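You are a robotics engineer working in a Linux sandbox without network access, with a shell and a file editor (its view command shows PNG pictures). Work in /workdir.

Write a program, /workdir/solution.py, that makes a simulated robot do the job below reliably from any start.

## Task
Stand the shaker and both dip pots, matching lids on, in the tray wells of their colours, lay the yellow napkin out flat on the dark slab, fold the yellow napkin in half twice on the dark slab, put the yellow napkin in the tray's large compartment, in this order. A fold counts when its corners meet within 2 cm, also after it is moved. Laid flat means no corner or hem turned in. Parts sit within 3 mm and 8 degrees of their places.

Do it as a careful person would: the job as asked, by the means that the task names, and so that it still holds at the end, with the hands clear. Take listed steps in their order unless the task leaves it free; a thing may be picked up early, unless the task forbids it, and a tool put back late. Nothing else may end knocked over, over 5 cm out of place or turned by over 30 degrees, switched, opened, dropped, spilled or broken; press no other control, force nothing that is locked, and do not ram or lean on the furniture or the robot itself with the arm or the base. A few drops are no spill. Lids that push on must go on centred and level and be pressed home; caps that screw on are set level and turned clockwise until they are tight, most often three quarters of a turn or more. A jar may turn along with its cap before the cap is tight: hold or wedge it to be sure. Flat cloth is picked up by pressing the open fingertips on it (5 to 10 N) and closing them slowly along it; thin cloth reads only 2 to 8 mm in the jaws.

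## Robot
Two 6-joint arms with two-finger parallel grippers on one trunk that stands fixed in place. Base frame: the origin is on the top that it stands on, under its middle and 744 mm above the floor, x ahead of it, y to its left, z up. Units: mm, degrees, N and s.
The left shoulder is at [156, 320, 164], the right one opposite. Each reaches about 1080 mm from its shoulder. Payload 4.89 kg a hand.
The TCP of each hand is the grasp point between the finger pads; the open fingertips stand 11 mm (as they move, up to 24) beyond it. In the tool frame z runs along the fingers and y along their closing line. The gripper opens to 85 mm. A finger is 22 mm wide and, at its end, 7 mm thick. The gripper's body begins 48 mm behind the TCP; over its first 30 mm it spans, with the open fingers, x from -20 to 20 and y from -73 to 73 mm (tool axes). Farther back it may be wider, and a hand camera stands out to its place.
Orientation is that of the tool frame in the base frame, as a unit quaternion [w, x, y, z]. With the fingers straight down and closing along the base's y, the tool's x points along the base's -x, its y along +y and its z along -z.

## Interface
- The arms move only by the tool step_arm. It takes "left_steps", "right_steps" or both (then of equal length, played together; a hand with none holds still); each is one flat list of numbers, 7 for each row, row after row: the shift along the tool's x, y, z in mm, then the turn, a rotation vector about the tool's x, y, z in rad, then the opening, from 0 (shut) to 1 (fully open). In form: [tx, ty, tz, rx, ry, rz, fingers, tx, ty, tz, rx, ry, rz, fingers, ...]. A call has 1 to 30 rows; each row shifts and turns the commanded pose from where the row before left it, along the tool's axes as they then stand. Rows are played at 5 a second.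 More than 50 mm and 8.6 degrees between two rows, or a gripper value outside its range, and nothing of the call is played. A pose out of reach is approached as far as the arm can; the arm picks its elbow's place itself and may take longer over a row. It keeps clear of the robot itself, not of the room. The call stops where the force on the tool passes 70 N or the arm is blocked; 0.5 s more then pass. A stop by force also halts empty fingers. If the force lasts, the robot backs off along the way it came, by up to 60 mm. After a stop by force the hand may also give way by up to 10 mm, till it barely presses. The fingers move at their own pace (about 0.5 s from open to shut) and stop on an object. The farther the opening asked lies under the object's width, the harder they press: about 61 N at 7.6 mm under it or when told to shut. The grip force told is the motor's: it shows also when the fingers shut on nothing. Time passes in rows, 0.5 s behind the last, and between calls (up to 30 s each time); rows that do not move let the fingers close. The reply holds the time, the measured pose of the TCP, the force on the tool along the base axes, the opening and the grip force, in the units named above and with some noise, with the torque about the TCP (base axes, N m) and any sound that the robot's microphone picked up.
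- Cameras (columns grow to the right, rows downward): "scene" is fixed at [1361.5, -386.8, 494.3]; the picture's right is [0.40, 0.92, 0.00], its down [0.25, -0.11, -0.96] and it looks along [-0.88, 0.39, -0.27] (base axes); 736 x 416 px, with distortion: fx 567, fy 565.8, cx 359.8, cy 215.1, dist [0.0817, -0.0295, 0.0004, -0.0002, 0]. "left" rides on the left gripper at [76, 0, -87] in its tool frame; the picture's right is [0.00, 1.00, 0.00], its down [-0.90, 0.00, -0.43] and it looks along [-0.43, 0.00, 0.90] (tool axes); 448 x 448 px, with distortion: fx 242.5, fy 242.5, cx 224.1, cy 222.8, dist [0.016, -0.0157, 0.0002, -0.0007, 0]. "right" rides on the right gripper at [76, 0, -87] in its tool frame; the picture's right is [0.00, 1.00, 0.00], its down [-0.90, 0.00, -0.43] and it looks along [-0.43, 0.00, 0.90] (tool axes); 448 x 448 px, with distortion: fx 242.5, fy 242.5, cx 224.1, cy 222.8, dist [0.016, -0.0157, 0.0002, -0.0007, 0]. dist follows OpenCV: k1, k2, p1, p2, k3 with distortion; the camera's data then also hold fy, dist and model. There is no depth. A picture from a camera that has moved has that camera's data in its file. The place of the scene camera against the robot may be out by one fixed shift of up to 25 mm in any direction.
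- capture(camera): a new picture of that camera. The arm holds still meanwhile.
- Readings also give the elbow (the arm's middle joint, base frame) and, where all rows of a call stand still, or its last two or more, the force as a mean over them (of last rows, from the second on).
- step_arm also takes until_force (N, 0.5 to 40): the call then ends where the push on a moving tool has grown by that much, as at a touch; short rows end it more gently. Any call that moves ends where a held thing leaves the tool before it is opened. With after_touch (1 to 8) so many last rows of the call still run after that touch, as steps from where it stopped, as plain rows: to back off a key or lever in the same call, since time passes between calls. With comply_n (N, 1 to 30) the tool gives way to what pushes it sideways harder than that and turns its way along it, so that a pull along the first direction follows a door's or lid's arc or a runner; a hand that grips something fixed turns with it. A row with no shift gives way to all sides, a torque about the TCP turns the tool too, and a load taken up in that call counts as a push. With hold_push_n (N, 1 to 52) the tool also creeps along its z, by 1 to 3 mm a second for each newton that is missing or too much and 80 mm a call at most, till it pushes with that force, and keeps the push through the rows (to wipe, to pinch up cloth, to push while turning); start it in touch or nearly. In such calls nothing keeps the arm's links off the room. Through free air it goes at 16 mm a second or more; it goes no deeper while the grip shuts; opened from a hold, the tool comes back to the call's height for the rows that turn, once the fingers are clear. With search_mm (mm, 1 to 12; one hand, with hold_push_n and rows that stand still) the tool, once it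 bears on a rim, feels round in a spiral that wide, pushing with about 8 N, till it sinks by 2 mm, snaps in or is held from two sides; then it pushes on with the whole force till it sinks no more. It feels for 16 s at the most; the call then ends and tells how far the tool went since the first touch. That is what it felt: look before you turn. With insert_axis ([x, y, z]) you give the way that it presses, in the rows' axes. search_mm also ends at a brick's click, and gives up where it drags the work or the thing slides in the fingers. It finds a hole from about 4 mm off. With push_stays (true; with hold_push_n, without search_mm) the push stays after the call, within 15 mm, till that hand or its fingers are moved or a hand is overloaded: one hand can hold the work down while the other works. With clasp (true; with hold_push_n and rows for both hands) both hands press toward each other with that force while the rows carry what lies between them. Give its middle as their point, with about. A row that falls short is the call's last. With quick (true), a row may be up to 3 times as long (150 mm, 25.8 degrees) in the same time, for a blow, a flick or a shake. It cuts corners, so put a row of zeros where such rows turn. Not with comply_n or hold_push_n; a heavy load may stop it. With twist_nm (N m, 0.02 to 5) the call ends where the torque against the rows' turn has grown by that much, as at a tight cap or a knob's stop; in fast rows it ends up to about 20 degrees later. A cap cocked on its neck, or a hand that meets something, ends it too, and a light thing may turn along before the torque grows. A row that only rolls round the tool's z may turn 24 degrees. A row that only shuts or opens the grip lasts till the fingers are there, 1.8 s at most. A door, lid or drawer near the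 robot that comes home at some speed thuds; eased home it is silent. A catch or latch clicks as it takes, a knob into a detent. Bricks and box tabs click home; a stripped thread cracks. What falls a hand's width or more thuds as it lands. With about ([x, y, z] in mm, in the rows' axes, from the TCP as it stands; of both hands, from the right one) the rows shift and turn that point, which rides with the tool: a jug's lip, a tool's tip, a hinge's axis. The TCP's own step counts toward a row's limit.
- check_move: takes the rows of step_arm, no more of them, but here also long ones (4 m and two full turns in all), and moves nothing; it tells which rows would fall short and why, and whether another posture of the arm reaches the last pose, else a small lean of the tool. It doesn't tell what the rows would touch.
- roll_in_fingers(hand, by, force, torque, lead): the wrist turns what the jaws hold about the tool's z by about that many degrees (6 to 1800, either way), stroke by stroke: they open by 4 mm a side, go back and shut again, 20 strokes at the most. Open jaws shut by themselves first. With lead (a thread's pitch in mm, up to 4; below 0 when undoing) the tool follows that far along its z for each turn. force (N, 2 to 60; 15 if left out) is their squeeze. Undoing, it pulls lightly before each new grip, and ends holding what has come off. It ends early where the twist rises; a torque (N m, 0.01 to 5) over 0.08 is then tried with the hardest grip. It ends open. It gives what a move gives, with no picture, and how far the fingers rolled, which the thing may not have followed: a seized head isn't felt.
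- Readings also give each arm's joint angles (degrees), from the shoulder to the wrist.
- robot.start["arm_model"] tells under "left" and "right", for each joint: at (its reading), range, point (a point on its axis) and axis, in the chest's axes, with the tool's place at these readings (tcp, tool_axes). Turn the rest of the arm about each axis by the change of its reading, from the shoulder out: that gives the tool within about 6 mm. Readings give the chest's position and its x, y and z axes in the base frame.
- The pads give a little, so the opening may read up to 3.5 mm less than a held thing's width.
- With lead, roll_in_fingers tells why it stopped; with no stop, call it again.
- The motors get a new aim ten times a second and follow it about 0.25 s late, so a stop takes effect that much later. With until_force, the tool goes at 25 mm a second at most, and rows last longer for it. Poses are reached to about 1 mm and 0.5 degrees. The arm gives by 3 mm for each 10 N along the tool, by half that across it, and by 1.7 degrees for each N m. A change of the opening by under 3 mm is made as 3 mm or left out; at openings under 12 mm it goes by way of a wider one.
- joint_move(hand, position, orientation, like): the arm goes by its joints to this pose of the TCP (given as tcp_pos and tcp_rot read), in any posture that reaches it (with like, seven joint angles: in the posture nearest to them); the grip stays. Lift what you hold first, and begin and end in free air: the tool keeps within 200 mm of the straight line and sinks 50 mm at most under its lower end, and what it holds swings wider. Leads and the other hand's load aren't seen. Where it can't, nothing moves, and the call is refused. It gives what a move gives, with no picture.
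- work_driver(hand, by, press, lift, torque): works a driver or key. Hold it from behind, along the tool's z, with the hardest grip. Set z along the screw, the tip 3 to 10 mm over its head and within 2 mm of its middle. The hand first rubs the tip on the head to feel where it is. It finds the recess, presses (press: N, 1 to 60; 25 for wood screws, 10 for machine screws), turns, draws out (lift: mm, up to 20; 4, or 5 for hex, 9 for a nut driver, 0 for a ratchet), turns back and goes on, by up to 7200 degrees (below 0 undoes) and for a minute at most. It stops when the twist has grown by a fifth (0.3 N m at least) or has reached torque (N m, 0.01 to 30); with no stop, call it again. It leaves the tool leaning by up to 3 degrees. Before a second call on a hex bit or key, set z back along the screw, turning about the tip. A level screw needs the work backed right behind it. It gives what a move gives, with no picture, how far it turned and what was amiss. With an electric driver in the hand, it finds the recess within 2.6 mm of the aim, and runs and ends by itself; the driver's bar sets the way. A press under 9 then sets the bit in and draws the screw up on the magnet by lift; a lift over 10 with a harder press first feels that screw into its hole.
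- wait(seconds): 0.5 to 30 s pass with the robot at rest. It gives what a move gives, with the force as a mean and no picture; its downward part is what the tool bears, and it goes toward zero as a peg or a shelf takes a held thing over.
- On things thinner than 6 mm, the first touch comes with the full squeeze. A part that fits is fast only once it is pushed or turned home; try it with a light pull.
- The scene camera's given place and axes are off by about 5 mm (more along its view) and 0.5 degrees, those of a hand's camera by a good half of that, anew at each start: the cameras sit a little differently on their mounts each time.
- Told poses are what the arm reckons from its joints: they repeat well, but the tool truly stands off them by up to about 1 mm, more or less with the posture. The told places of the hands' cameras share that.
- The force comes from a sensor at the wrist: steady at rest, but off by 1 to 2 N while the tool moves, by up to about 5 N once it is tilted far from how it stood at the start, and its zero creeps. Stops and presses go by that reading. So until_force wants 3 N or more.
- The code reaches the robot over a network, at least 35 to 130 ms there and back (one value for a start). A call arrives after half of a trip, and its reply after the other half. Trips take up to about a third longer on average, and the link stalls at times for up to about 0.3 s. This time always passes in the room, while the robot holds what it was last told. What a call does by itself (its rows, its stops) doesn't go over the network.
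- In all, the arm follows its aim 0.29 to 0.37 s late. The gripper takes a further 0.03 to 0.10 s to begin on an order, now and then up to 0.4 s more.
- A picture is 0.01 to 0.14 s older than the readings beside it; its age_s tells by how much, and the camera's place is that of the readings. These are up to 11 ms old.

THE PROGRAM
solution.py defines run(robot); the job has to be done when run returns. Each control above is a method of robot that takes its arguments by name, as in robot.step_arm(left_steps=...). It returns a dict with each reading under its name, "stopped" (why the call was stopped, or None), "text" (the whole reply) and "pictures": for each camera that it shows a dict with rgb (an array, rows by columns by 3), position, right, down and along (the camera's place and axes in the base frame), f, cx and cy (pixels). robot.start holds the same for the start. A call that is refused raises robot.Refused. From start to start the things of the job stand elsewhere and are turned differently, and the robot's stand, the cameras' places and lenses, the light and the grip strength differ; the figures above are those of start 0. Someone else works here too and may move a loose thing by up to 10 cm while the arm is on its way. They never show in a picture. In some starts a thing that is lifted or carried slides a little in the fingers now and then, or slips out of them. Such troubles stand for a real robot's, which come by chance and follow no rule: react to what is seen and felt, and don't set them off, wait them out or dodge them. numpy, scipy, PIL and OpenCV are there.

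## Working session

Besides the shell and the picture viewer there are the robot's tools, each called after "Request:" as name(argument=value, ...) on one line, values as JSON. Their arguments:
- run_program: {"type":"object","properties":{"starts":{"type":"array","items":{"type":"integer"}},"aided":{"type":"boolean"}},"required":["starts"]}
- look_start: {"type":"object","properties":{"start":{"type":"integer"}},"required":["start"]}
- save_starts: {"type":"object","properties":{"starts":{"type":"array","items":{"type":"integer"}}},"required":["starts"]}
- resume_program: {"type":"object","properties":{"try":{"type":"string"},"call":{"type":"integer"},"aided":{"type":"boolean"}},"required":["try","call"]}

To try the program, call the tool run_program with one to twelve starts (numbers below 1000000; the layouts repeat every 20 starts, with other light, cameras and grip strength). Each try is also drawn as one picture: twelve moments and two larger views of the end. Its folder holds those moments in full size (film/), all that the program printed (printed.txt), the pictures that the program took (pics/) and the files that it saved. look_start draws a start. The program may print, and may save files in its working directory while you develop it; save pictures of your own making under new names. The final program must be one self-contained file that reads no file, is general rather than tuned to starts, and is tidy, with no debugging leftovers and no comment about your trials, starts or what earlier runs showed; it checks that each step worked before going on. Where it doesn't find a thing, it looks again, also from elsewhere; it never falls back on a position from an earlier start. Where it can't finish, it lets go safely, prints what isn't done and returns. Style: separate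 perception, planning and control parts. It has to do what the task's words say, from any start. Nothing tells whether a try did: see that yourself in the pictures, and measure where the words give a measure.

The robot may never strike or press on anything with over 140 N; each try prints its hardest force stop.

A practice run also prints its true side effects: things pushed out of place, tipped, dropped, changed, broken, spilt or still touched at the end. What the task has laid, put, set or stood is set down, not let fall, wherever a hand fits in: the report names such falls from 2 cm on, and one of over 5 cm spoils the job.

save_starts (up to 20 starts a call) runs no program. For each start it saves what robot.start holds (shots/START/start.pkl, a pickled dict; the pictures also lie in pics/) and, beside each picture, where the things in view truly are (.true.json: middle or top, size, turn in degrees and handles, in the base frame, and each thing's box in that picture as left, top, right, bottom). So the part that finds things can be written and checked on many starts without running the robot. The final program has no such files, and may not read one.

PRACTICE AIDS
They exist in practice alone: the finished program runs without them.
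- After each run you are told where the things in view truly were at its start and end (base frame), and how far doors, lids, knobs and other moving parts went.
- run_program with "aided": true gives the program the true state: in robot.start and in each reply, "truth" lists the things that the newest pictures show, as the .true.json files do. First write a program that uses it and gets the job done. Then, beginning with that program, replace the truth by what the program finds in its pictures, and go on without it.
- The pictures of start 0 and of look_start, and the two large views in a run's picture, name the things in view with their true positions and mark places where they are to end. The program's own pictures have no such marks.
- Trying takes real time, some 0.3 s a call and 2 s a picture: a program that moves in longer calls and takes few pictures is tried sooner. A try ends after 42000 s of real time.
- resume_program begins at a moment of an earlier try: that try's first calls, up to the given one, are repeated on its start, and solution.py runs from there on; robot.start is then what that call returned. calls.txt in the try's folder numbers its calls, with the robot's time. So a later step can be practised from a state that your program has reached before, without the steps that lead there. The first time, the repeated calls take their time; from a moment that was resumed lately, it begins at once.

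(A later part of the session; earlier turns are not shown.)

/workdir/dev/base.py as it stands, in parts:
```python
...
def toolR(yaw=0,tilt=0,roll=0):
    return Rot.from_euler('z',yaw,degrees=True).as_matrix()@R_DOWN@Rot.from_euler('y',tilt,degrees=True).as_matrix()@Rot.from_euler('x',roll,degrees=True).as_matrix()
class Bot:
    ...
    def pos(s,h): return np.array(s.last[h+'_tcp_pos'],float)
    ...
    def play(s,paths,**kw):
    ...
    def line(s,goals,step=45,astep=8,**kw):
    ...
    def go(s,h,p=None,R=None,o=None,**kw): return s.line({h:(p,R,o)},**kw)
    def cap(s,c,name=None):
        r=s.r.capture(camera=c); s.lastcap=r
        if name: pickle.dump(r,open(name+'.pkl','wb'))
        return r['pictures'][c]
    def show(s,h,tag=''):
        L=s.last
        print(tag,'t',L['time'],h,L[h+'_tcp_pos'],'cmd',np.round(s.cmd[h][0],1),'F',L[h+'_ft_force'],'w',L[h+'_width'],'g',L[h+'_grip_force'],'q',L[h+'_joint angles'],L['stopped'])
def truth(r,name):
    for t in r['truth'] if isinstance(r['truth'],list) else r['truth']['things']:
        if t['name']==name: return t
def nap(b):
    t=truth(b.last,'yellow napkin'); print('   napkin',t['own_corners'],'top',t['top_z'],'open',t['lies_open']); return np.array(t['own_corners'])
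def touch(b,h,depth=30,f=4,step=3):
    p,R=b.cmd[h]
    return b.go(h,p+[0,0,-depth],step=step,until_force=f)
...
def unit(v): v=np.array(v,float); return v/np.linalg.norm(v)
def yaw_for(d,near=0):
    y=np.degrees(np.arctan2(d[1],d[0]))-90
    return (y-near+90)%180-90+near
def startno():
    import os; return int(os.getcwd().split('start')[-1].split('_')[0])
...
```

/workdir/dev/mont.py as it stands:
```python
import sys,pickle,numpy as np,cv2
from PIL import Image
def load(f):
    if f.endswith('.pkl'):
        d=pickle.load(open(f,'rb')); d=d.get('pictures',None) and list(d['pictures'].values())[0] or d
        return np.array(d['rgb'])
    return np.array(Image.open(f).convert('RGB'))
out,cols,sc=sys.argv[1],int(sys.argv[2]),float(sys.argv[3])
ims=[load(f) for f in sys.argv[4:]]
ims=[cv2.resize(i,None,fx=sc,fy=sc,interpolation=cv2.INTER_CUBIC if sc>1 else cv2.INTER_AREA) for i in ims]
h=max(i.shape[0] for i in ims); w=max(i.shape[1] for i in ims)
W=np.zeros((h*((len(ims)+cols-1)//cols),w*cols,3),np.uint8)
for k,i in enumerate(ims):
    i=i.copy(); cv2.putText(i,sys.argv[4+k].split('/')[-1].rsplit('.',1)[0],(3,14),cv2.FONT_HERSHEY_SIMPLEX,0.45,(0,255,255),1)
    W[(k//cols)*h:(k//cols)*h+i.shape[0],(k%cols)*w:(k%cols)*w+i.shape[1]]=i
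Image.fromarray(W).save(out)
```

Request:
run_program(starts=[1,21,41,61], aided=true)

```text
start 1: the program ran to its end; ended at 18 s after 12 calls; force stops 0; side effects: none; picture: runs/005_start1/film.png
truly, at the start (base frame, mm): bamboo tasting tray middle [312.0, 471.0, 7.0], turned -170.0 degrees; salsa pot middle [359.0, -258.0, 18.0], turned -30.0 degrees; salsa pot lid middle [431.0, -149.0, 10.0], turned -138.0 degrees; guacamole pot middle [449.0, -337.0, 18.0], turned 132.0 degrees; guacamole pot lid middle [229.0, -128.0, 10.0], turned 9.0 degrees; pepper shaker middle [187.0, -247.0, 27.0], turned 53.0 degrees; yellow napkin middle [213.0, 129.0, 2.0], its own corners [[220.0, 231.0, -2.0], [353.0, 276.0, -3.0], [281.0, 181.0, 0.0], [160.0, -44.0, -3.0]], 43% lying open; dark slab top [284.0, 98.0, -3.0], turned -92.0 degrees; tray's large compartment top [304.0, 514.0, 3.0], turned -170.0 degrees
truly, at the end (base frame, mm): bamboo tasting tray middle [312.0, 471.0, 7.0], turned -170.0 degrees; salsa pot middle [359.0, -258.0, 18.0], turned -30.0 degrees; salsa pot lid middle [431.0, -149.0, 10.0], turned -138.0 degrees; guacamole pot middle [449.0, -337.0, 18.0], turned 132.0 degrees; guacamole pot lid middle [229.0, -128.0, 10.0], turned 9.0 degrees; pepper shaker middle [187.0, -247.0, 27.0], turned 53.0 degrees; yellow napkin middle [213.0, 131.0, 2.0], its own corners [[218.0, 235.0, -2.0], [350.0, 276.0, -3.0], [262.0, 182.0, 0.0], [164.0, -40.0, -3.0]], 43% lying open; dark slab top [284.0, 98.0, -3.0], turned -92.0 degrees; tray's large compartment top [304.0, 514.0, 3.0], turned -170.0 degrees; spice tin leaflet middle [-242.0, 115.0, 138.0], turned -92.0 degrees
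   napkin [[220.0, 231.0, -2.0], [353.0, 276.0, -3.0], [281.0, 181.0, 0.0], [160.0, -44.0, -3.0]] top 23.0 open 0.43
STOP stopped in row 7 (left hand): the force on the tool changed by as much as was asked; the commanded pose now lies on the row's line, as far along as the tool got
 t 7.4 left [243.5, 175.4, 21.7] cmd [243.5 175.4  21.7] F [0.2, 0.1, 1.0] w 38.4 g 0.7 q [27.2, -6.5, 0.0, 151.9, 145.5, 90.0, -55.5] stopped in row 7 (left hand): the force on the tool changed by as much as was asked; the commanded pose now lies on the row's line, as far along as the tool got
 t 15.4 left [243.5, 176.0, 22.6] cmd [243.5 176.   22.6] F [-0.9, 0.2, 8.5] w 1.7 g 0.1 q [27.2, -6.7, 0.0, 151.7, 144.9, 90.1, -55.5] None
   napkin [[220.0, 233.0, -2.0], [350.0, 275.0, -3.0], [259.0, 180.0, -2.0], [162.0, -41.0, -3.0]] top 24.0 open 0.41
 t 16.7 left [242.7, 176.4, 68.9] cmd [243.3 176.2  70. ] F [-0.2, 0.3, -1.2] w 0.0 g 64.1 q [27.1, -16.3, 0.0, 148.0, 131.8, 90.1, -55.6] None
   napkin [[218.0, 235.0, -2.0], [350.0, 276.0, -3.0], [262.0, 182.0, 0.0], [164.0, -40.0, -3.0]] top 21.0 open 0.43
 t 18.3 left [192.2, 156.8, 108.8] cmd [193.3 156.2 110. ] F [0.6, 0.2, -1.3] w 0.0 g 63.8 q [36.4, -24.2, 0.0, 145.0, 120.9, 90.2, -46.3] None
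   napkin [[218.0, 235.0, -2.0], [350.0, 276.0, -3.0], [262.0, 182.0, 0.0], [164.0, -40.0, -3.0]] top 21.0 open 0.43
34.52929949760437

start 21: the program ran to its end; ended at 17 s after 12 calls; force stops 0; side effects: tt napkin is still touched; picture: runs/005_start21/film.png
truly, at the start (base frame, mm): bamboo tasting tray middle [312.0, 471.0, 7.0], turned -170.0 degrees; salsa pot middle [359.0, -258.0, 18.0], turned -30.0 degrees; salsa pot lid middle [431.0, -149.0, 10.0], turned -138.0 degrees; guacamole pot middle [449.0, -336.0, 18.0], turned 132.0 degrees; guacamole pot lid middle [229.0, -128.0, 10.0], turned 9.0 degrees; pepper shaker middle [188.0, -247.0, 27.0], turned 53.0 degrees; yellow napkin middle [213.0, 129.0, 2.0], its own corners [[220.0, 231.0, -2.0], [353.0, 276.0, -3.0], [281.0, 181.0, 0.0], [160.0, -44.0, -3.0]], 43% lying open; dark slab top [284.0, 98.0, -3.0], turned -92.0 degrees; tray's large compartment top [304.0, 514.0, 3.0], turned -170.0 degrees
truly, at the end (base frame, mm): bamboo tasting tray middle [312.0, 471.0, 7.0], turned -170.0 degrees; salsa pot middle [359.0, -258.0, 18.0], turned -30.0 degrees; salsa pot lid middle [431.0, -149.0, 10.0], turned -138.0 degrees; guacamole pot middle [449.0, -336.0, 18.0], turned 132.0 degrees; guacamole pot lid middle [229.0, -128.0, 10.0], turned 9.0 degrees; pepper shaker middle [188.0, -247.0, 27.0], turned 53.0 degrees; yellow napkin middle [211.0, 128.0, 13.0], its own corners [[225.0, 229.0, 2.0], [354.0, 276.0, -3.0], [227.0, 168.0, 95.0], [178.0, -36.0, -3.0]], 42% lying open; dark slab top [284.0, 98.0, -3.0], turned -92.0 degrees; tray's large compartment top [304.0, 514.0, 3.0], turned -170.0 degrees
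   napkin [[220.0, 231.0, -2.0], [353.0, 276.0, -3.0], [281.0, 181.0, 0.0], [160.0, -44.0, -3.0]] top 23.0 open 0.43
STOP stopped in row 7 (left hand): the force on the tool changed by as much as was asked; the commanded pose now lies on the row's line, as far along as the tool got
 t 10.1 left [247.6, 176.0, 22.1] cmd [247.6 176.   22.1] F [-0.9, 0.6, 1.4] w 38.3 g 0.4 q [26.8, -6.1, 0.0, 151.5, 145.4, 90.2, -145.8] stopped in row 7 (left hand): the force on the tool changed by as much as was asked; the commanded pose now lies on the row's line, as far along as the tool got
 t 13.2 left [247.3, 176.4, 22.9] cmd [247.3 176.4  22.9] F [-2.8, 1.0, 16.9] w 1.9 g 30.4 q [26.8, -6.4, 0.0, 151.6, 145.4, 90.2, -145.8] None
   napkin [[224.0, 227.0, -2.0], [352.0, 275.0, -3.0], [279.0, 187.0, 10.0], [172.0, -41.0, -3.0]] top 23.0 open 0.42
 t 14.6 left [245.9, 176.7, 68.3] cmd [246.3 176.6  70. ] F [-0.5, 0.1, -0.5] w 1.9 g 30.6 q [26.6, -15.8, 0.0, 147.8, 131.9, 89.9, -146.0] None
   napkin [[225.0, 229.0, -2.0], [354.0, 276.0, -3.0], [277.0, 188.0, 55.0], [177.0, -39.0, -2.0]] top 58.0 open 0.42
 t 16.3 left [196.0, 157.2, 109.0] cmd [196.3 156.6 110. ] F [0.4, 0.4, -0.8] w 1.9 g 30.4 q [35.7, -23.9, 0.0, 144.9, 120.9, 89.9, -137.0] None
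   napkin [[225.0, 229.0, 3.0], [354.0, 276.0, -3.0], [227.0, 168.0, 95.0], [178.0, -36.0, -3.0]] top 96.0 open 0.42
29.879238605499268

start 41: the program ran to its end; ended at 14 s after 12 calls; force stops 0; side effects: tt napkin is still touched; picture: runs/005_start41/film.png
truly, at the start (base frame, mm): bamboo tasting tray middle [312.0, 471.0, 7.0], turned -170.0 degrees; salsa pot middle [359.0, -258.0, 18.0], turned -30.0 degrees; salsa pot lid middle [431.0, -149.0, 10.0], turned -138.0 degrees; guacamole pot middle [449.0, -337.0, 18.0], turned 132.0 degrees; guacamole pot lid middle [229.0, -128.0, 10.0], turned 9.0 degrees; pepper shaker middle [187.0, -247.0, 27.0], turned 53.0 degrees; yellow napkin middle [213.0, 129.0, 2.0], its own corners [[220.0, 231.0, -2.0], [353.0, 276.0, -3.0], [281.0, 181.0, 0.0], [160.0, -44.0, -3.0]], 43% lying open; dark slab top [284.0, 98.0, -3.0], turned -92.0 degrees; tray's large compartment top [304.0, 514.0, 3.0], turned -170.0 degrees
truly, at the end (base frame, mm): bamboo tasting tray middle [312.0, 471.0, 7.0], turned -170.0 degrees; salsa pot middle [359.0, -258.0, 18.0], turned -30.0 degrees; salsa pot lid middle [431.0, -149.0, 10.0], turned -138.0 degrees; guacamole pot middle [449.0, -337.0, 18.0], turned 132.0 degrees; guacamole pot lid middle [229.0, -128.0, 10.0], turned 9.0 degrees; pepper shaker middle [187.0, -247.0, 27.0], turned 53.0 degrees; yellow napkin middle [208.0, 129.0, 9.0], its own corners [[218.0, 234.0, -2.0], [349.0, 277.0, -2.0], [213.0, 161.0, 78.0], [167.0, -35.0, -3.0]], 43% lying open; dark slab top [284.0, 98.0, -3.0], turned -92.0 degrees; tray's large compartment top [304.0, 514.0, 3.0], turned -170.0 degrees; spice tin leaflet middle [-242.0, 115.0, 138.0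], turned -92.0 degrees
   napkin [[220.0, 231.0, -2.0], [353.0, 276.0, -3.0], [281.0, 181.0, 0.0], [160.0, -44.0, -3.0]] top 23.0 open 0.43
STOP stopped in row 7 (left hand): the force on the tool changed by as much as was asked; the commanded pose now lies on the row's line, as far along as the tool got
 t 8.0 left [243.3, 175.9, 22.1] cmd [243.3 175.9  22.1] F [-0.1, -0.3, 1.8] w 38.7 g 0.1 q [26.9, -6.8, 0.0, 152.0, 145.2, 89.8, -55.8] stopped in row 7 (left hand): the force on the tool changed by as much as was asked; the commanded pose now lies on the row's line, as far along as the tool got
 t 10.8 left [243.9, 175.4, 23.2] cmd [243.9 175.4  23.2] F [0.1, 0.7, 5.8] w 1.2 g 20.5 q [27.1, -6.8, 0.0, 151.8, 145.1, 90.0, -55.5] None
   napkin [[220.0, 231.0, 2.0], [347.0, 275.0, -2.0], [259.0, 178.0, -2.0], [164.0, -42.0, -2.0]] top 27.0 open 0.41
 t 12.2 left [242.3, 176.7, 68.6] cmd [243.3 176.2  70. ] F [0.2, -0.2, -0.5] w 1.2 g 20.8 q [26.9, -16.4, 0.0, 148.2, 131.9, 89.9, -55.7] None
   napkin [[219.0, 234.0, -2.0], [349.0, 277.0, -2.0], [264.0, 181.0, 41.0], [164.0, -42.0, -2.0]] top 46.0 open 0.43
 t 13.7 left [192.4, 157.6, 108.3] cmd [193.3 156.2 110. ] F [0.5, 0.3, 0.3] w 1.2 g 20.7 q [36.1, -24.4, 0.0, 145.2, 121.0, 90.0, -46.5] None
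   napkin [[218.0, 234.0, -2.0], [349.0, 277.0, -2.0], [213.0, 161.0, 78.0], [167.0, -35.0, -3.0]] top 86.0 open 0.43
22.204827070236206

start 61: the program ran to its end; ended at 19 s after 12 calls; force stops 0; side effects: none; picture: runs/005_start61/film.png
truly, at the start (base frame, mm): bamboo tasting tray middle [312.0, 471.0, 7.0], turned -170.0 degrees; salsa pot middle [359.0, -258.0, 18.0], turned -30.0 degrees; salsa pot lid middle [431.0, -149.0, 10.0], turned -138.0 degrees; guacamole pot middle [449.0, -337.0, 18.0], turned 132.0 degrees; guacamole pot lid middle [229.0, -128.0, 10.0], turned 9.0 degrees; pepper shaker middle [187.0, -247.0, 27.0], turned 53.0 degrees; yellow napkin middle [213.0, 129.0, 2.0], its own corners [[220.0, 231.0, -2.0], [353.0, 276.0, -3.0], [281.0, 181.0, 0.0], [160.0, -44.0, -3.0]], 43% lying open; dark slab top [284.0, 98.0, -3.0], turned -92.0 degrees; tray's large compartment top [304.0, 514.0, 3.0], turned -170.0 degrees
truly, at the end (base frame, mm): bamboo tasting tray middle [312.0, 471.0, 7.0], turned -170.0 degrees; salsa pot middle [359.0, -258.0, 18.0], turned -30.0 degrees; salsa pot lid middle [431.0, -149.0, 10.0], turned -138.0 degrees; guacamole pot middle [449.0, -337.0, 18.0], turned 132.0 degrees; guacamole pot lid middle [229.0, -128.0, 10.0], turned 9.0 degrees; pepper shaker middle [187.0, -247.0, 27.0], turned 53.0 degrees; yellow napkin middle [214.0, 130.0, 2.0], its own corners [[222.0, 232.0, -2.0], [353.0, 275.0, -3.0], [270.0, 180.0, -1.0], [160.0, -41.0, -1.0]], 43% lying open; dark slab top [284.0, 98.0, -3.0], turned -92.0 degrees; tray's large compartment top [304.0, 514.0, 3.0], turned -170.0 degrees
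   napkin [[220.0, 231.0, -2.0], [353.0, 276.0, -3.0], [281.0, 181.0, 0.0], [160.0, -44.0, -3.0]] top 23.0 open 0.43
STOP stopped in row 6 (left hand): the force on the tool changed by as much as was asked; the commanded pose now lies on the row's line, as far along as the tool got
 t 7.8 left [253.8, 177.1, 23.4] cmd [253.8 177.1  23.4] F [0.9, -0.6, 1.7] w 25.7 g 0.0 q [25.9, -6.0, 0.0, 151.0, 145.1, 90.0, -56.8] stopped in row 6 (left hand): the force on the tool changed by as much as was asked; the commanded pose now lies on the row's line, as far along as the tool got
 t 15.7 left [253.6, 177.2, 23.4] cmd [253.6 177.2  23.4] F [0.4, 0.0, 4.6] w 1.6 g 0.1 q [26.1, -5.9, 0.0, 151.1, 145.2, 90.2, -56.6] None
   napkin [[222.0, 232.0, -2.0], [352.0, 275.0, -3.0], [268.0, 180.0, -1.0], [160.0, -41.0, -1.0]] top 22.0 open 0.43
 t 17.2 left [252.8, 177.4, 68.8] cmd [253.2 177.5  70. ] F [0.3, -0.8, -1.2] w 0.0 g 55.2 q [26.1, -15.1, 0.0, 147.3, 132.3, 90.2, -56.6] None
   napkin [[222.0, 232.0, -2.0], [353.0, 275.0, -3.0], [270.0, 180.0, -1.0], [160.0, -41.0, -1.0]] top 22.0 open 0.43
 t 18.9 left [202.9, 157.6, 108.2] cmd [203.2 157.5 110. ] F [0.6, -0.2, 0.1] w 0.0 g 55.3 q [35.0, -23.1, 0.0, 144.6, 121.5, 90.3, -47.6] None
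   napkin [[222.0, 232.0, -2.0], [353.0, 275.0, -3.0], [270.0, 180.0, -1.0], [160.0, -41.0, -1.0]] top 22.0 open 0.43
35.502448320388794
```

```bash
cd /workdir; for R in runs/00[5-8]*; do echo $R; grep -v STOP $R/printed.txt | cut -c1-130; done; python3 dev/mont.py dev/a.png 4 0.8 runs/00[5-8]*/p?.pkl
```

```text
runs/005_start1
   napkin [[220.0, 231.0, -2.0], [353.0, 276.0, -3.0], [281.0, 181.0, 0.0], [160.0, -44.0, -3.0]] top 23.0 open 0.43
 t 7.4 left [243.5, 175.4, 21.7] cmd [243.5 175.4  21.7] F [0.2, 0.1, 1.0] w 38.4 g 0.7 q [27.2, -6.5, 0.0, 151.9, 145.5, 90.0, -5
 t 15.4 left [243.5, 176.0, 22.6] cmd [243.5 176.   22.6] F [-0.9, 0.2, 8.5] w 1.7 g 0.1 q [27.2, -6.7, 0.0, 151.7, 144.9, 90.1, -
   napkin [[220.0, 233.0, -2.0], [350.0, 275.0, -3.0], [259.0, 180.0, -2.0], [162.0, -41.0, -3.0]] top 24.0 open 0.41
 t 16.7 left [242.7, 176.4, 68.9] cmd [243.3 176.2  70. ] F [-0.2, 0.3, -1.2] w 0.0 g 64.1 q [27.1, -16.3, 0.0, 148.0, 131.8, 90.1
   napkin [[218.0, 235.0, -2.0], [350.0, 276.0, -3.0], [262.0, 182.0, 0.0], [164.0, -40.0, -3.0]] top 21.0 open 0.43
 t 18.3 left [192.2, 156.8, 108.8] cmd [193.3 156.2 110. ] F [0.6, 0.2, -1.3] w 0.0 g 63.8 q [36.4, -24.2, 0.0, 145.0, 120.9, 90.2
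   napkin [[218.0, 235.0, -2.0], [350.0, 276.0, -3.0], [262.0, 182.0, 0.0], [164.0, -40.0, -3.0]] top 21.0 open 0.43
34.52929949760437
runs/005_start21
   napkin [[220.0, 231.0, -2.0], [353.0, 276.0, -3.0], [281.0, 181.0, 0.0], [160.0, -44.0, -3.0]] top 23.0 open 0.43
 t 10.1 left [247.6, 176.0, 22.1] cmd [247.6 176.   22.1] F [-0.9, 0.6, 1.4] w 38.3 g 0.4 q [26.8, -6.1, 0.0, 151.5, 145.4, 90.2, 
 t 13.2 left [247.3, 176.4, 22.9] cmd [247.3 176.4  22.9] F [-2.8, 1.0, 16.9] w 1.9 g 30.4 q [26.8, -6.4, 0.0, 151.6, 145.4, 90.2,
   napkin [[224.0, 227.0, -2.0], [352.0, 275.0, -3.0], [279.0, 187.0, 10.0], [172.0, -41.0, -3.0]] top 23.0 open 0.42
 t 14.6 left [245.9, 176.7, 68.3] cmd [246.3 176.6  70. ] F [-0.5, 0.1, -0.5] w 1.9 g 30.6 q [26.6, -15.8, 0.0, 147.8, 131.9, 89.9
   napkin [[225.0, 229.0, -2.0], [354.0, 276.0, -3.0], [277.0, 188.0, 55.0], [177.0, -39.0, -2.0]] top 58.0 open 0.42
 t 16.3 left [196.0, 157.2, 109.0] cmd [196.3 156.6 110. ] F [0.4, 0.4, -0.8] w 1.9 g 30.4 q [35.7, -23.9, 0.0, 144.9, 120.9, 89.9
   napkin [[225.0, 229.0, 3.0], [354.0, 276.0, -3.0], [227.0, 168.0, 95.0], [178.0, -36.0, -3.0]] top 96.0 open 0.42
29.879238605499268
runs/005_start41
   napkin [[220.0, 231.0, -2.0], [353.0, 276.0, -3.0], [281.0, 181.0, 0.0], [160.0, -44.0, -3.0]] top 23.0 open 0.43
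 t 8.0 left [243.3, 175.9, 22.1] cmd [243.3 175.9  22.1] F [-0.1, -0.3, 1.8] w 38.7 g 0.1 q [26.9, -6.8, 0.0, 152.0, 145.2, 89.8, 
 t 10.8 left [243.9, 175.4, 23.2] cmd [243.9 175.4  23.2] F [0.1, 0.7, 5.8] w 1.2 g 20.5 q [27.1, -6.8, 0.0, 151.8, 145.1, 90.0, -
   napkin [[220.0, 231.0, 2.0], [347.0, 275.0, -2.0], [259.0, 178.0, -2.0], [164.0, -42.0, -2.0]] top 27.0 open 0.41
 t 12.2 left [242.3, 176.7, 68.6] cmd [243.3 176.2  70. ] F [0.2, -0.2, -0.5] w 1.2 g 20.8 q [26.9, -16.4, 0.0, 148.2, 131.9, 89.9
   napkin [[219.0, 234.0, -2.0], [349.0, 277.0, -2.0], [264.0, 181.0, 41.0], [164.0, -42.0, -2.0]] top 46.0 open 0.43
 t 13.7 left [192.4, 157.6, 108.3] cmd [193.3 156.2 110. ] F [0.5, 0.3, 0.3] w 1.2 g 20.7 q [36.1, -24.4, 0.0, 145.2, 121.0, 90.0,
   napkin [[218.0, 234.0, -2.0], [349.0, 277.0, -2.0], [213.0, 161.0, 78.0], [167.0, -35.0, -3.0]] top 86.0 open 0.43
22.204827070236206
runs/005_start61
   napkin [[220.0, 231.0, -2.0], [353.0, 276.0, -3.0], [281.0, 181.0, 0.0], [160.0, -44.0, -3.0]] top 23.0 open 0.43
 t 7.8 left [253.8, 177.1, 23.4] cmd [253.8 177.1  23.4] F [0.9, -0.6, 1.7] w 25.7 g 0.0 q [25.9, -6.0, 0.0, 151.0, 145.1, 90.0, -
 t 15.7 left [253.6, 177.2, 23.4] cmd [253.6 177.2  23.4] F [0.4, 0.0, 4.6] w 1.6 g 0.1 q [26.1, -5.9, 0.0, 151.1, 145.2, 90.2, -5
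   napkin [[222.0, 232.0, -2.0], [352.0, 275.0, -3.0], [268.0, 180.0, -1.0], [160.0, -41.0, -1.0]] top 22.0 open 0.43
 t 17.2 left [252.8, 177.4, 68.8] cmd [253.2 177.5  70. ] F [0.3, -0.8, -1.2] w 0.0 g 55.2 q [26.1, -15.1, 0.0, 147.3, 132.3, 90.2
   napkin [[222.0, 232.0, -2.0], [353.0, 275.0, -3.0], [270.0, 180.0, -1.0], [160.0, -41.0, -1.0]] top 22.0 open 0.43
 t 18.9 left [202.9, 157.6, 108.2] cmd [203.2 157.5 110. ] F [0.6, -0.2, 0.1] w 0.0 g 55.3 q [35.0, -23.1, 0.0, 144.6, 121.5, 90.3
   napkin [[222.0, 232.0, -2.0], [353.0, 275.0, -3.0], [270.0, 180.0, -1.0], [160.0, -41.0, -1.0]] top 22.0 open 0.43
35.502448320388794
```

View /workdir/dev/a.png

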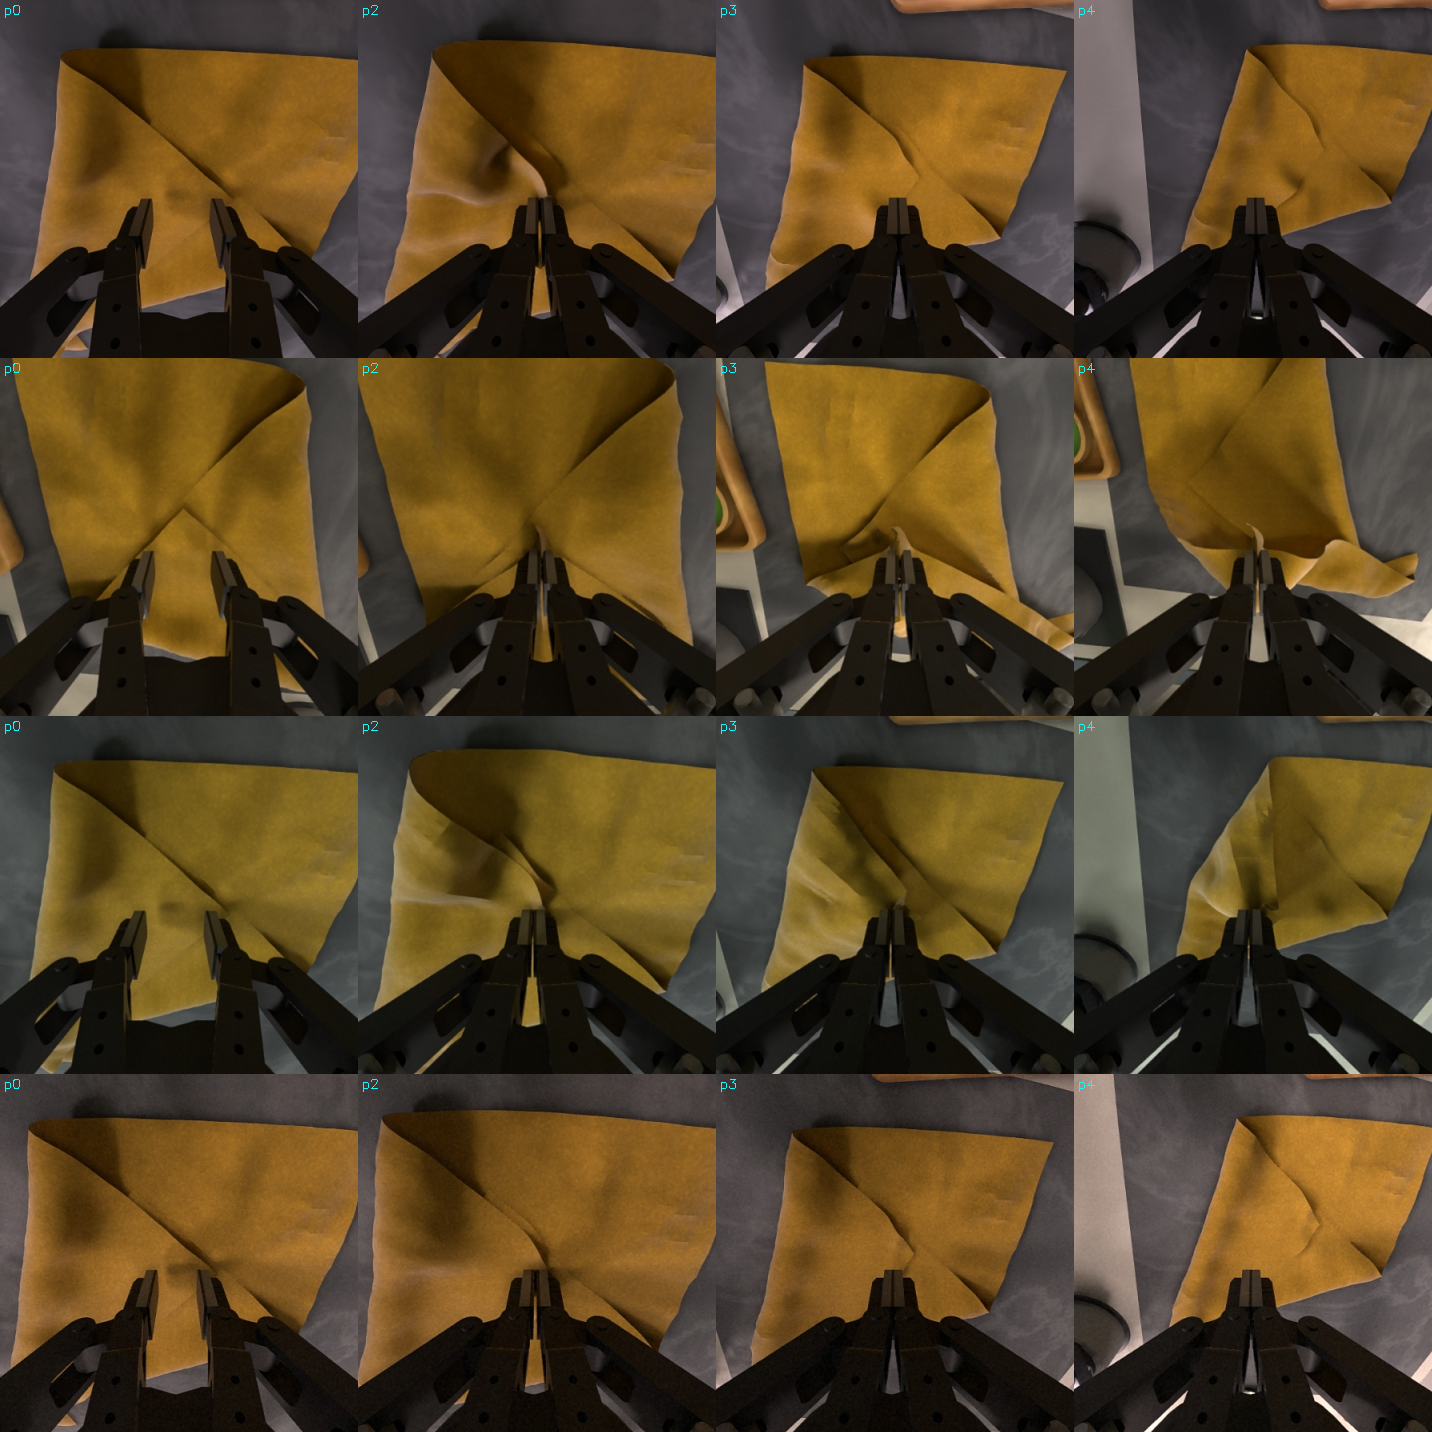

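```bash
cd /workdir; cat >> dev/base.py <<'E'
def ext(w):
    return np.interp(w,[0,12,30,43.3,55.4,68.5,85.3],[23.7,23.9,23.3,22,19.7,16.3,10.5])
def project(pic,P):
    d=np.asarray(P,float)-pic['position']
    z=d@pic['along']; x=d@pic['right']/z; y=d@pic['down']/z
    k1,k2,p1,p2,k3=pic['dist']; r2=np.minimum(x*x+y*y,2.2); g=1+k1*r2+k2*r2*r2
    u=x*g+2*p1*x*y+p2*(r2+2*x*x); v=y*g+p1*(r2+2*y*y)+2*p2*x*y
    return np.stack([np.where(z>1,u*pic['f']+pic['cx'],-1e4),np.where(z>1,v*pic['fy']+pic['cy'],-1e4)],-1)
def ortho(pic,c,z,half=260,res=1.0):
    a=np.arange(-half,half,res)
    X,Y=np.meshgrid(c[0]+a,c[1]+a,indexing='ij')
    uv=project(pic,np.stack([X,Y,np.full_like(X,z)],-1)).astype(np.float32)
    return cv2.remap(np.asarray(pic['rgb']),uv[...,0],uv[...,1],cv2.INTER_LINEAR)
def save(n,im): cv2.imwrite(n+'.png',im[...,::-1])
def top(b,name,h='right'):
    s=np.array(truth(b.r.start,'dark slab')['top']); o='left' if h=='right' else 'right'; sg=1 if o=='left' else -1
    b.line({o:([420,sg*420,300],toolR(0),1),h:([s[0]+60,s[1],380],toolR(0,20),1)})
    pic=b.cap(h); save(name,ortho(pic,s,s[2])); return nap(b)
def ppinch(b,h,xy,R,w0=38,press=2.0,n=4,zt=None,tag=''):
    """position-controlled pinch"""
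    z0=truth(b.r.start,'dark slab')['top'][2]
    b.go(h,[xy[0],xy[1],z0+70],R,w0/85); b.go(h,[xy[0],xy[1],z0+32])
    touch(b,h,f=3,depth=15); p=b.pos(h); zc=p[2]-ext(w0)
    path=[(np.array([xy[0],xy[1],zc+ext(w0)-press]),R,w0/85)]*2
    for w in list(np.linspace(w0,13,n+1)[1:])+[0,0,0]:
        path.append((np.array([xy[0],xy[1],zc+ext(w)-press]),R,w/85))
    b.play({h:path}); b.show(h,'pinch'+tag)
    b.go(h,[xy[0],xy[1],zc+ext(0)+8]); b.show(h,'up'+tag)
    return zc
def refpts(C):
    a=np.array([353+276j,160-44j]); q=C[[1,3],0]+1j*C[[1,3],1]; r=(q[1]-q[0])/(a[1]-a[0]); r/=abs(r)
    f=lambda z:(lambda w:np.array([w.real,w.imag,0]))(q[0]+r*(z-a[0]))
    return f(179+260j),f(365+160j)
E
cat > dev/e4.py <<'E'
def run(robot):
    b=Bot(robot); t0=time.time(); k=startno()//20
    w0,edge,press=[(38,8,2),(38,0,2),(38,-6,2),(30,4,2),(46,8,2),(38,8,1)][k%6]; mode=k//6
    S=np.array(truth(robot.start,'dark slab')['top']); z0=S[2]
    C=top(b,'t0'); F2,F0=refpts(C); c1=C[1]*[1,1,0]
    u=unit(F2-c1); v=np.array([-u[1],u[0],0])
    b.go('right',[350,-250,250],toolR(0))
    pl=c1+u*16+v*(w0/2+edge)
    yl=yaw_for(v,180-90-1e-3)
    if mode==0:
        pr=F2-u*22+v*(w0/2+edge); ur=-u; yr=yaw_for(v,0)
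    else:
        ur=unit(F2-C[2]*[1,1,0]); vr=np.array([-ur[1],ur[0],0]); pr=C[2]*[1,1,0]+ur*16+vr*(w0/2+edge); yr=yaw_for(vr,-40)
    print('yaws',yl,yr)
    ppinch(b,'right',pr,toolR(yr),w0,press); b.cap('right','p0')
    if mode==1:
        pr=pr+[-70,-30,0]; b.go('right',[pr[0],pr[1],z0+70],step=25)
    b.go('left',[450,300,200],toolR(yl-180))
    ppinch(b,'left',pl,toolR(yl-180),w0,press); b.cap('left','p1')
    D=np.linalg.norm(pl-pr)-3 if mode==0 else 262
    a=np.degrees(np.arctan2(u[1],u[0])); dl=(270-a+180)%360-180
    a=np.degrees(np.arctan2(ur[1],ur[0])); dr=(90-a+180)%360-180
    b.line({'left':([pl[0],pl[1],z0+200],),'right':([pr[0],pr[1],z0+200],)},step=30)
    yc=S[1]+135
    b.line({'left':([S[0],yc,z0+400],toolR(yl-180+dl)),'right':([S[0],yc-D,z0+400],toolR(yr+dr))},step=25,astep=6)
    b.last=robot.wait(seconds=1); b.cap('scene','s0'); b.show('left'); b.show('right'); nap(b)
    def both(x,z,**kw): b.line({'left':([x,yc,z0+z],),'right':([x,yc-D,z0+z],)},**kw)
    both(S[0]-130,380,step=20); b.last=robot.wait(seconds=1);b.cap('scene','s1')
    both(S[0]-80,300,step=20); both(S[0]+170,40,step=20); both(S[0]+180,28,step=20); b.cap('scene','s2');b.show('left'); b.show('right')
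    b.line({'left':(None,None,0.35),'right':(None,None,0.35)}); both(S[0]+190,100,step=20)
    top(b,'t1')
    print(time.time()-t0)
E
cat dev/base.py dev/e4.py > solution.py
```

```text
(no output)
```

Request:
run_program(starts=[9,29,49,69,89,109,129,149,169,189,209,229], aided=true)

```text
start 9: the program ran to its end; ended at 50 s after 31 calls; force stops 1, the hardest at 94 N; side effects: none; picture: runs/006_start9/film.png
truly, at the start (base frame, mm): bamboo tasting tray middle [323.0, 432.0, 1.0], turned -102.0 degrees; salsa pot middle [409.0, -265.0, 12.0], turned -143.0 degrees; salsa pot lid middle [321.0, -407.0, 4.0], turned 134.0 degrees; guacamole pot middle [431.0, -389.0, 12.0], turned 157.0 degrees; guacamole pot lid middle [156.0, -314.0, 4.0], turned 41.0 degrees; pepper shaker middle [313.0, -288.0, 21.0], turned 127.0 degrees; yellow napkin middle [323.0, 13.0, -4.0], its own corners [[328.0, 116.0, -9.0], [461.0, 162.0, -9.0], [391.0, 68.0, -7.0], [277.0, -161.0, -8.0]], 43% lying open; dark slab top [313.0, 25.0, -10.0], turned -96.0 degrees; tray's large compartment top [278.0, 441.0, -3.0], turned -102.0 degrees
truly, at the end (base frame, mm): bamboo tasting tray middle [323.0, 432.0, 1.0], turned -102.0 degrees; salsa pot middle [409.0, -265.0, 12.0], turned -143.0 degrees; salsa pot lid middle [321.0, -407.0, 4.0], turned 134.0 degrees; guacamole pot middle [431.0, -389.0, 12.0], turned 157.0 degrees; guacamole pot lid middle [156.0, -314.0, 4.0], turned 41.0 degrees; pepper shaker middle [313.0, -288.0, 21.0], turned 127.0 degrees; yellow napkin middle [377.0, -5.0, 2.0], its own corners [[401.0, 55.0, -8.0], [294.0, -1.0, -4.0], [459.0, 100.0, -9.0], [458.0, -97.0, -7.0]], 31% lying open; dark slab top [313.0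, 25.0, -10.0], turned -96.0 degrees; tray's large compartment top [278.0, 441.0, -3.0], turned -102.0 degrees
   napkin [[328.0, 116.0, -9.0], [461.0, 162.0, -9.0], [391.0, 68.0, -7.0], [277.0, -161.0, -8.0]] top 16.0 open 0.43
yaws 6.680621200652553 6.680621200652581
STOP stopped in row 4 (right hand): the force on the tool changed by as much as was asked; the commanded pose now lies on the row's line, as far along as the tool got
pinch t 13.7 right [313.5, 118.3, 15.9] cmd [312.4 117.4  14. ] F [-0.5, -1.0, 6.2] w 1.6 g 62.2 q [51.7, 28.7, 0.0, 106.6, 135.1, 89.8, 45.3] None
up t 14.6 right [313.2, 117.9, 23.7] cmd [312.4 117.4  24. ] F [0.2, -0.3, 0.9] w 1.6 g 61.3 q [51.6, 27.9, 0.0, 106.3, 134.0, 89.7, 45.2] None
pinch t 25.1 left [449.1, 152.8, 75.3] cmd [448.2 133.3  74.5] F [-0.6, 0.1, 0.3] w 38.3 g 0.0 q [18.0, 8.8, 0.0, 124.1, 133.1, 90.0, -155.4] None
up t 26.7 left [448.8, 152.8, 84.9] cmd [448.2 133.3  84.5] F [-0.4, 0.1, 0.0] w 0.0 g 49.6 q [18.0, 7.7, 0.0, 123.5, 131.4, 90.0, -155.4] None
 t 33.0 left [313.5, 179.7, 320.4] cmd [313. 160. 390.] F [-0.4, -0.3, -0.3] w 0.0 g 49.7 q [20.8, -23.5, 0.0, 112.2, 88.7, 89.9, -69.2] None
 t 33.0 right [314.1, 25.8, 258.1] cmd [313.   26.3 390. ] F [-0.9, 0.4, 0.7] w 1.6 g 61.9 q [45.0, 1.7, 0.0, 101.4, 103.2, 89.7, -44.5] None
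   napkin [[371.0, 42.0, -7.0], [232.0, -4.0, 59.0], [298.0, 96.0, 198.0], [383.0, -40.0, -7.0]] top 249.0 open 0.18
STOP stopped in row 14 (right hand): the force on the tool passed its limit at 94 N (the readings are from after the stop); the commanded pose is now the measured one
 t 44.0 left [493.3, 160.5, 17.6] cmd [493. 160.  18.] F [-0.5, -0.1, 0.2] w 0.0 g 49.4 q [15.5, 19.4, 0.0, 121.6, 140.8, 90.0, -74.5] None
 t 44.0 right [491.9, 26.2, 17.1] cmd [493.   26.3  18. ] F [0.1, 0.3, 2.4] w 1.6 g 62.1 q [33.2, 31.2, 0.0, 102.1, 133.3, 89.3, -56.7] None
   napkin [[401.0, 55.0, -8.0], [294.0, -1.0, -4.0], [459.0, 100.0, -9.0], [458.0, -97.0, -7.0]] top 30.0 open 0.31
115.37739849090576

start 29: the program ran to its end; ended at 47 s after 31 calls; force stops 1, the hardest at 104 N; side effects: none; picture: runs/006_start29/film.png
truly, at the start (base frame, mm): bamboo tasting tray middle [323.0, 432.0, 1.0], turned -102.0 degrees; salsa pot middle [409.0, -265.0, 12.0], turned -143.0 degrees; salsa pot lid middle [322.0, -407.0, 4.0], turned 134.0 degrees; guacamole pot middle [431.0, -389.0, 12.0], turned 157.0 degrees; guacamole pot lid middle [156.0, -314.0, 4.0], turned 41.0 degrees; pepper shaker middle [313.0, -288.0, 21.0], turned 127.0 degrees; yellow napkin middle [323.0, 13.0, -4.0], its own corners [[328.0, 116.0, -9.0], [461.0, 163.0, -9.0], [391.0, 68.0, -7.0], [277.0, -161.0, -8.0]], 43% lying open; dark slab top [313.0, 25.0, -10.0], turned -96.0 degrees; tray's large compartment top [278.0, 441.0, -3.0], turned -102.0 degrees
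truly, at the end (base frame, mm): bamboo tasting tray middle [323.0, 432.0, 1.0], turned -102.0 degrees; salsa pot middle [409.0, -265.0, 12.0], turned -143.0 degrees; salsa pot lid middle [322.0, -407.0, 4.0], turned 134.0 degrees; guacamole pot middle [431.0, -389.0, 12.0], turned 157.0 degrees; guacamole pot lid middle [156.0, -314.0, 4.0], turned 41.0 degrees; pepper shaker middle [313.0, -288.0, 21.0], turned 127.0 degrees; yellow napkin middle [403.0, 8.0, -2.0], its own corners [[486.0, 79.0, -9.0], [377.0, 82.0, -7.0], [454.0, 105.0, -8.0], [450.0, -93.0, -8.0]], 31% lying open; dark slab top [313.0, 25.0, -10.0], turned -96.0 degrees; tray's large compartment top [278.0, 441.0, -3.0], turned -102.0 degrees
   napkin [[328.0, 116.0, -9.0], [461.0, 163.0, -9.0], [391.0, 68.0, -7.0], [277.0, -161.0, -8.0]] top 16.0 open 0.43
yaws 6.756735340115966 6.756735340115966
STOP stopped in row 5 (right hand): the force on the tool changed by as much as was asked; the commanded pose now lies on the row's line, as far along as the tool got
pinch t 12.7 right [312.0, 125.9, 15.8] cmd [311.6 126.2  14. ] F [0.0, 0.2, 4.9] w 2.4 g 37.8 q [52.3, 29.3, 0.0, 105.7, 135.3, 89.9, 45.6] None
up t 13.6 right [311.7, 125.1, 23.7] cmd [311.6 126.2  24. ] F [0.6, 0.0, -0.2] w 1.9 g 37.2 q [52.3, 28.5, 0.0, 105.6, 134.2, 90.0, 45.6] None
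pinch t 22.9 left [449.0, 161.6, 77.7] cmd [447.3 142.2  76.9] F [-0.4, 0.1, -0.3] w 37.9 g 0.1 q [17.0, 8.0, 0.0, 124.6, 132.5, 90.2, -156.0] None
up t 24.4 left [448.7, 161.8, 88.0] cmd [447.3 142.2  86.9] F [-0.6, -0.5, -1.0] w 0.0 g 30.3 q [17.0, 6.8, 0.0, 123.9, 130.7, 90.2, -156.0] None
 t 30.6 left [314.2, 178.9, 321.8] cmd [313. 160. 390.] F [-0.1, -0.8, -0.3] w 0.0 g 30.3 q [21.3, -23.3, 0.0, 111.9, 88.7, 90.4, -68.8] None
 t 30.6 right [312.4, 25.2, 258.4] cmd [313.   26.3 390. ] F [1.0, 0.0, -0.7] w 1.9 g 37.2 q [45.2, 1.6, 0.0, 101.4, 103.1, 89.9, -45.1] None
   napkin [[439.0, 7.0, -9.0], [262.0, 18.0, 129.0], [320.0, 94.0, 175.0], [344.0, -98.0, -8.0]] top 255.0 open 0.22
STOP stopped in row 14 (right hand): the force on the tool passed its limit at 104 N (the readings are from after the stop); the commanded pose is now the measured one
 t 41.2 left [492.4, 160.1, 17.5] cmd [493. 160.  18.] F [0.0, 0.1, -0.2] w 0.0 g 30.3 q [15.8, 19.4, 0.0, 121.7, 140.9, 90.4, -74.3] None
 t 41.2 right [491.7, 27.3, 16.4] cmd [493.   26.3  18. ] F [-1.0, 0.0, 4.1] w 1.9 g 37.9 q [33.1, 31.1, 0.0, 102.4, 134.1, 88.9, -57.3] None
   napkin [[486.0, 79.0, -9.0], [377.0, 82.0, -7.0], [454.0, 105.0, -8.0], [450.0, -93.0, -8.0]] top 32.0 open 0.31
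120.49998545646667

start 49: the program ran to its end; ended at 66 s after 31 calls; force stops 1, the hardest at 110 N; side effects: none; picture: runs/006_start49/film.png
truly, at the start (base frame, mm): bamboo tasting tray middle [323.0, 432.0, 1.0], turned -102.0 degrees; salsa pot middle [409.0, -265.0, 12.0], turned -143.0 degrees; salsa pot lid middle [321.0, -407.0, 4.0], turned 134.0 degrees; guacamole pot middle [431.0, -389.0, 12.0], turned 157.0 degrees; guacamole pot lid middle [156.0, -314.0, 4.0], turned 41.0 degrees; pepper shaker middle [313.0, -288.0, 21.0], turned 127.0 degrees; yellow napkin middle [323.0, 13.0, -4.0], its own corners [[328.0, 116.0, -9.0], [461.0, 162.0, -9.0], [391.0, 68.0, -7.0], [277.0, -161.0, -8.0]], 43% lying open; dark slab top [313.0, 25.0, -10.0], turned -96.0 degrees; tray's large compartment top [278.0, 441.0, -3.0], turned -102.0 degrees
truly, at the end (base frame, mm): bamboo tasting tray middle [323.0, 432.0, 1.0], turned -102.0 degrees; salsa pot middle [409.0, -265.0, 12.0], turned -143.0 degrees; salsa pot lid middle [321.0, -407.0, 4.0], turned 134.0 degrees; guacamole pot middle [431.0, -389.0, 12.0], turned 157.0 degrees; guacamole pot lid middle [156.0, -314.0, 4.0], turned 41.0 degrees; pepper shaker middle [313.0, -288.0, 21.0], turned 127.0 degrees; yellow napkin middle [364.0, 23.0, 1.0], its own corners [[289.0, 164.0, -9.0], [446.0, 139.0, -9.0], [435.0, 96.0, -9.0], [311.0, -138.0, -8.0]], 44% lying open; dark slab top [313.0, 25.0, -10.0], turned -96.0 degrees; tray's large compartment top [278.0, 441.0, -3.0], turned -102.0 degrees
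   napkin [[328.0, 116.0, -9.0], [461.0, 162.0, -9.0], [391.0, 68.0, -7.0], [277.0, -161.0, -8.0]] top 16.0 open 0.43
yaws 6.680621200652553 6.680621200652581
STOP stopped in row 5 (right hand): the force on the tool changed by as much as was asked; the commanded pose now lies on the row's line, as far along as the tool got
pinch t 28.9 right [311.1, 131.4, 16.3] cmd [310.8 131.3  14. ] F [0.2, -0.8, 7.8] w 2.4 g 15.8 q [52.7, 29.7, 0.0, 104.9, 134.9, 89.8, 46.0] None
up t 29.9 right [310.6, 130.9, 23.3] cmd [310.8 131.3  24. ] F [0.9, 0.4, -0.4] w 2.4 g 16.3 q [52.7, 28.9, 0.0, 104.8, 134.1, 89.8, 46.0] None
pinch t 40.3 left [447.8, 167.5, 78.0] cmd [446.6 147.2  77.2] F [-0.1, 0.1, 0.0] w 37.7 g 0.1 q [16.3, 7.4, 0.0, 125.2, 132.5, 90.1, -156.9] None
up t 41.3 left [447.5, 167.4, 87.0] cmd [446.6 147.2  87.2] F [0.0, 0.4, -0.9] w 0.0 g 70.2 q [16.3, 6.4, 0.0, 124.6, 130.9, 90.1, -156.9] None
 t 47.8 left [313.7, 180.2, 321.0] cmd [313. 160. 390.] F [0.6, -0.2, -0.5] w 0.0 g 70.3 q [21.0, -23.5, 0.0, 112.1, 88.7, 90.2, -69.1] None
 t 47.8 right [313.1, 24.4, 258.7] cmd [313.   26.3 390. ] F [0.4, 0.3, -0.7] w 2.4 g 15.7 q [45.0, 1.4, 0.0, 101.7, 103.3, 89.7, -44.8] None
   napkin [[375.0, 48.0, -9.0], [276.0, 74.0, 153.0], [366.0, 80.0, 188.0], [345.0, -97.0, -7.0]] top 259.0 open 0.17
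STOP stopped in row 15 (right hand): the force on the tool passed its limit at 110 N (the readings are from after the stop); the commanded pose is now the measured one
 t 59.1 left [490.5, 160.4, 18.8] cmd [493. 160.  18.] F [-0.4, -0.3, -0.3] w 0.0 g 69.9 q [15.7, 19.1, 0.0, 121.9, 140.7, 90.2, -74.3] None
 t 59.1 right [488.8, 25.7, 17.3] cmd [493.   26.3  18. ] F [0.0, 0.5, 1.3] w 2.4 g 15.9 q [33.3, 30.8, 0.0, 102.7, 133.9, 89.2, -56.6] None
   napkin [[289.0, 164.0, -9.0], [446.0, 139.0, -9.0], [435.0, 96.0, -9.0], [311.0, -138.0, -8.0]] top 33.0 open 0.44
193.33915519714355

start 69: the program ran to its end; ended at 54 s after 31 calls; force stops 1, the hardest at 107 N; side effects: none; picture: runs/006_start69/film.png
truly, at the start (base frame, mm): bamboo tasting tray middle [323.0, 432.0, 1.0], turned -102.0 degrees; salsa pot middle [409.0, -265.0, 12.0], turned -143.0 degrees; salsa pot lid middle [322.0, -407.0, 4.0], turned 134.0 degrees; guacamole pot middle [431.0, -389.0, 12.0], turned 157.0 degrees; guacamole pot lid middle [156.0, -314.0, 4.0], turned 41.0 degrees; pepper shaker middle [313.0, -288.0, 21.0], turned 127.0 degrees; yellow napkin middle [323.0, 13.0, -4.0], its own corners [[328.0, 116.0, -9.0], [461.0, 163.0, -9.0], [391.0, 68.0, -7.0], [277.0, -161.0, -8.0]], 43% lying open; dark slab top [313.0, 25.0, -10.0], turned -96.0 degrees; tray's large compartment top [278.0, 441.0, -3.0], turned -102.0 degrees
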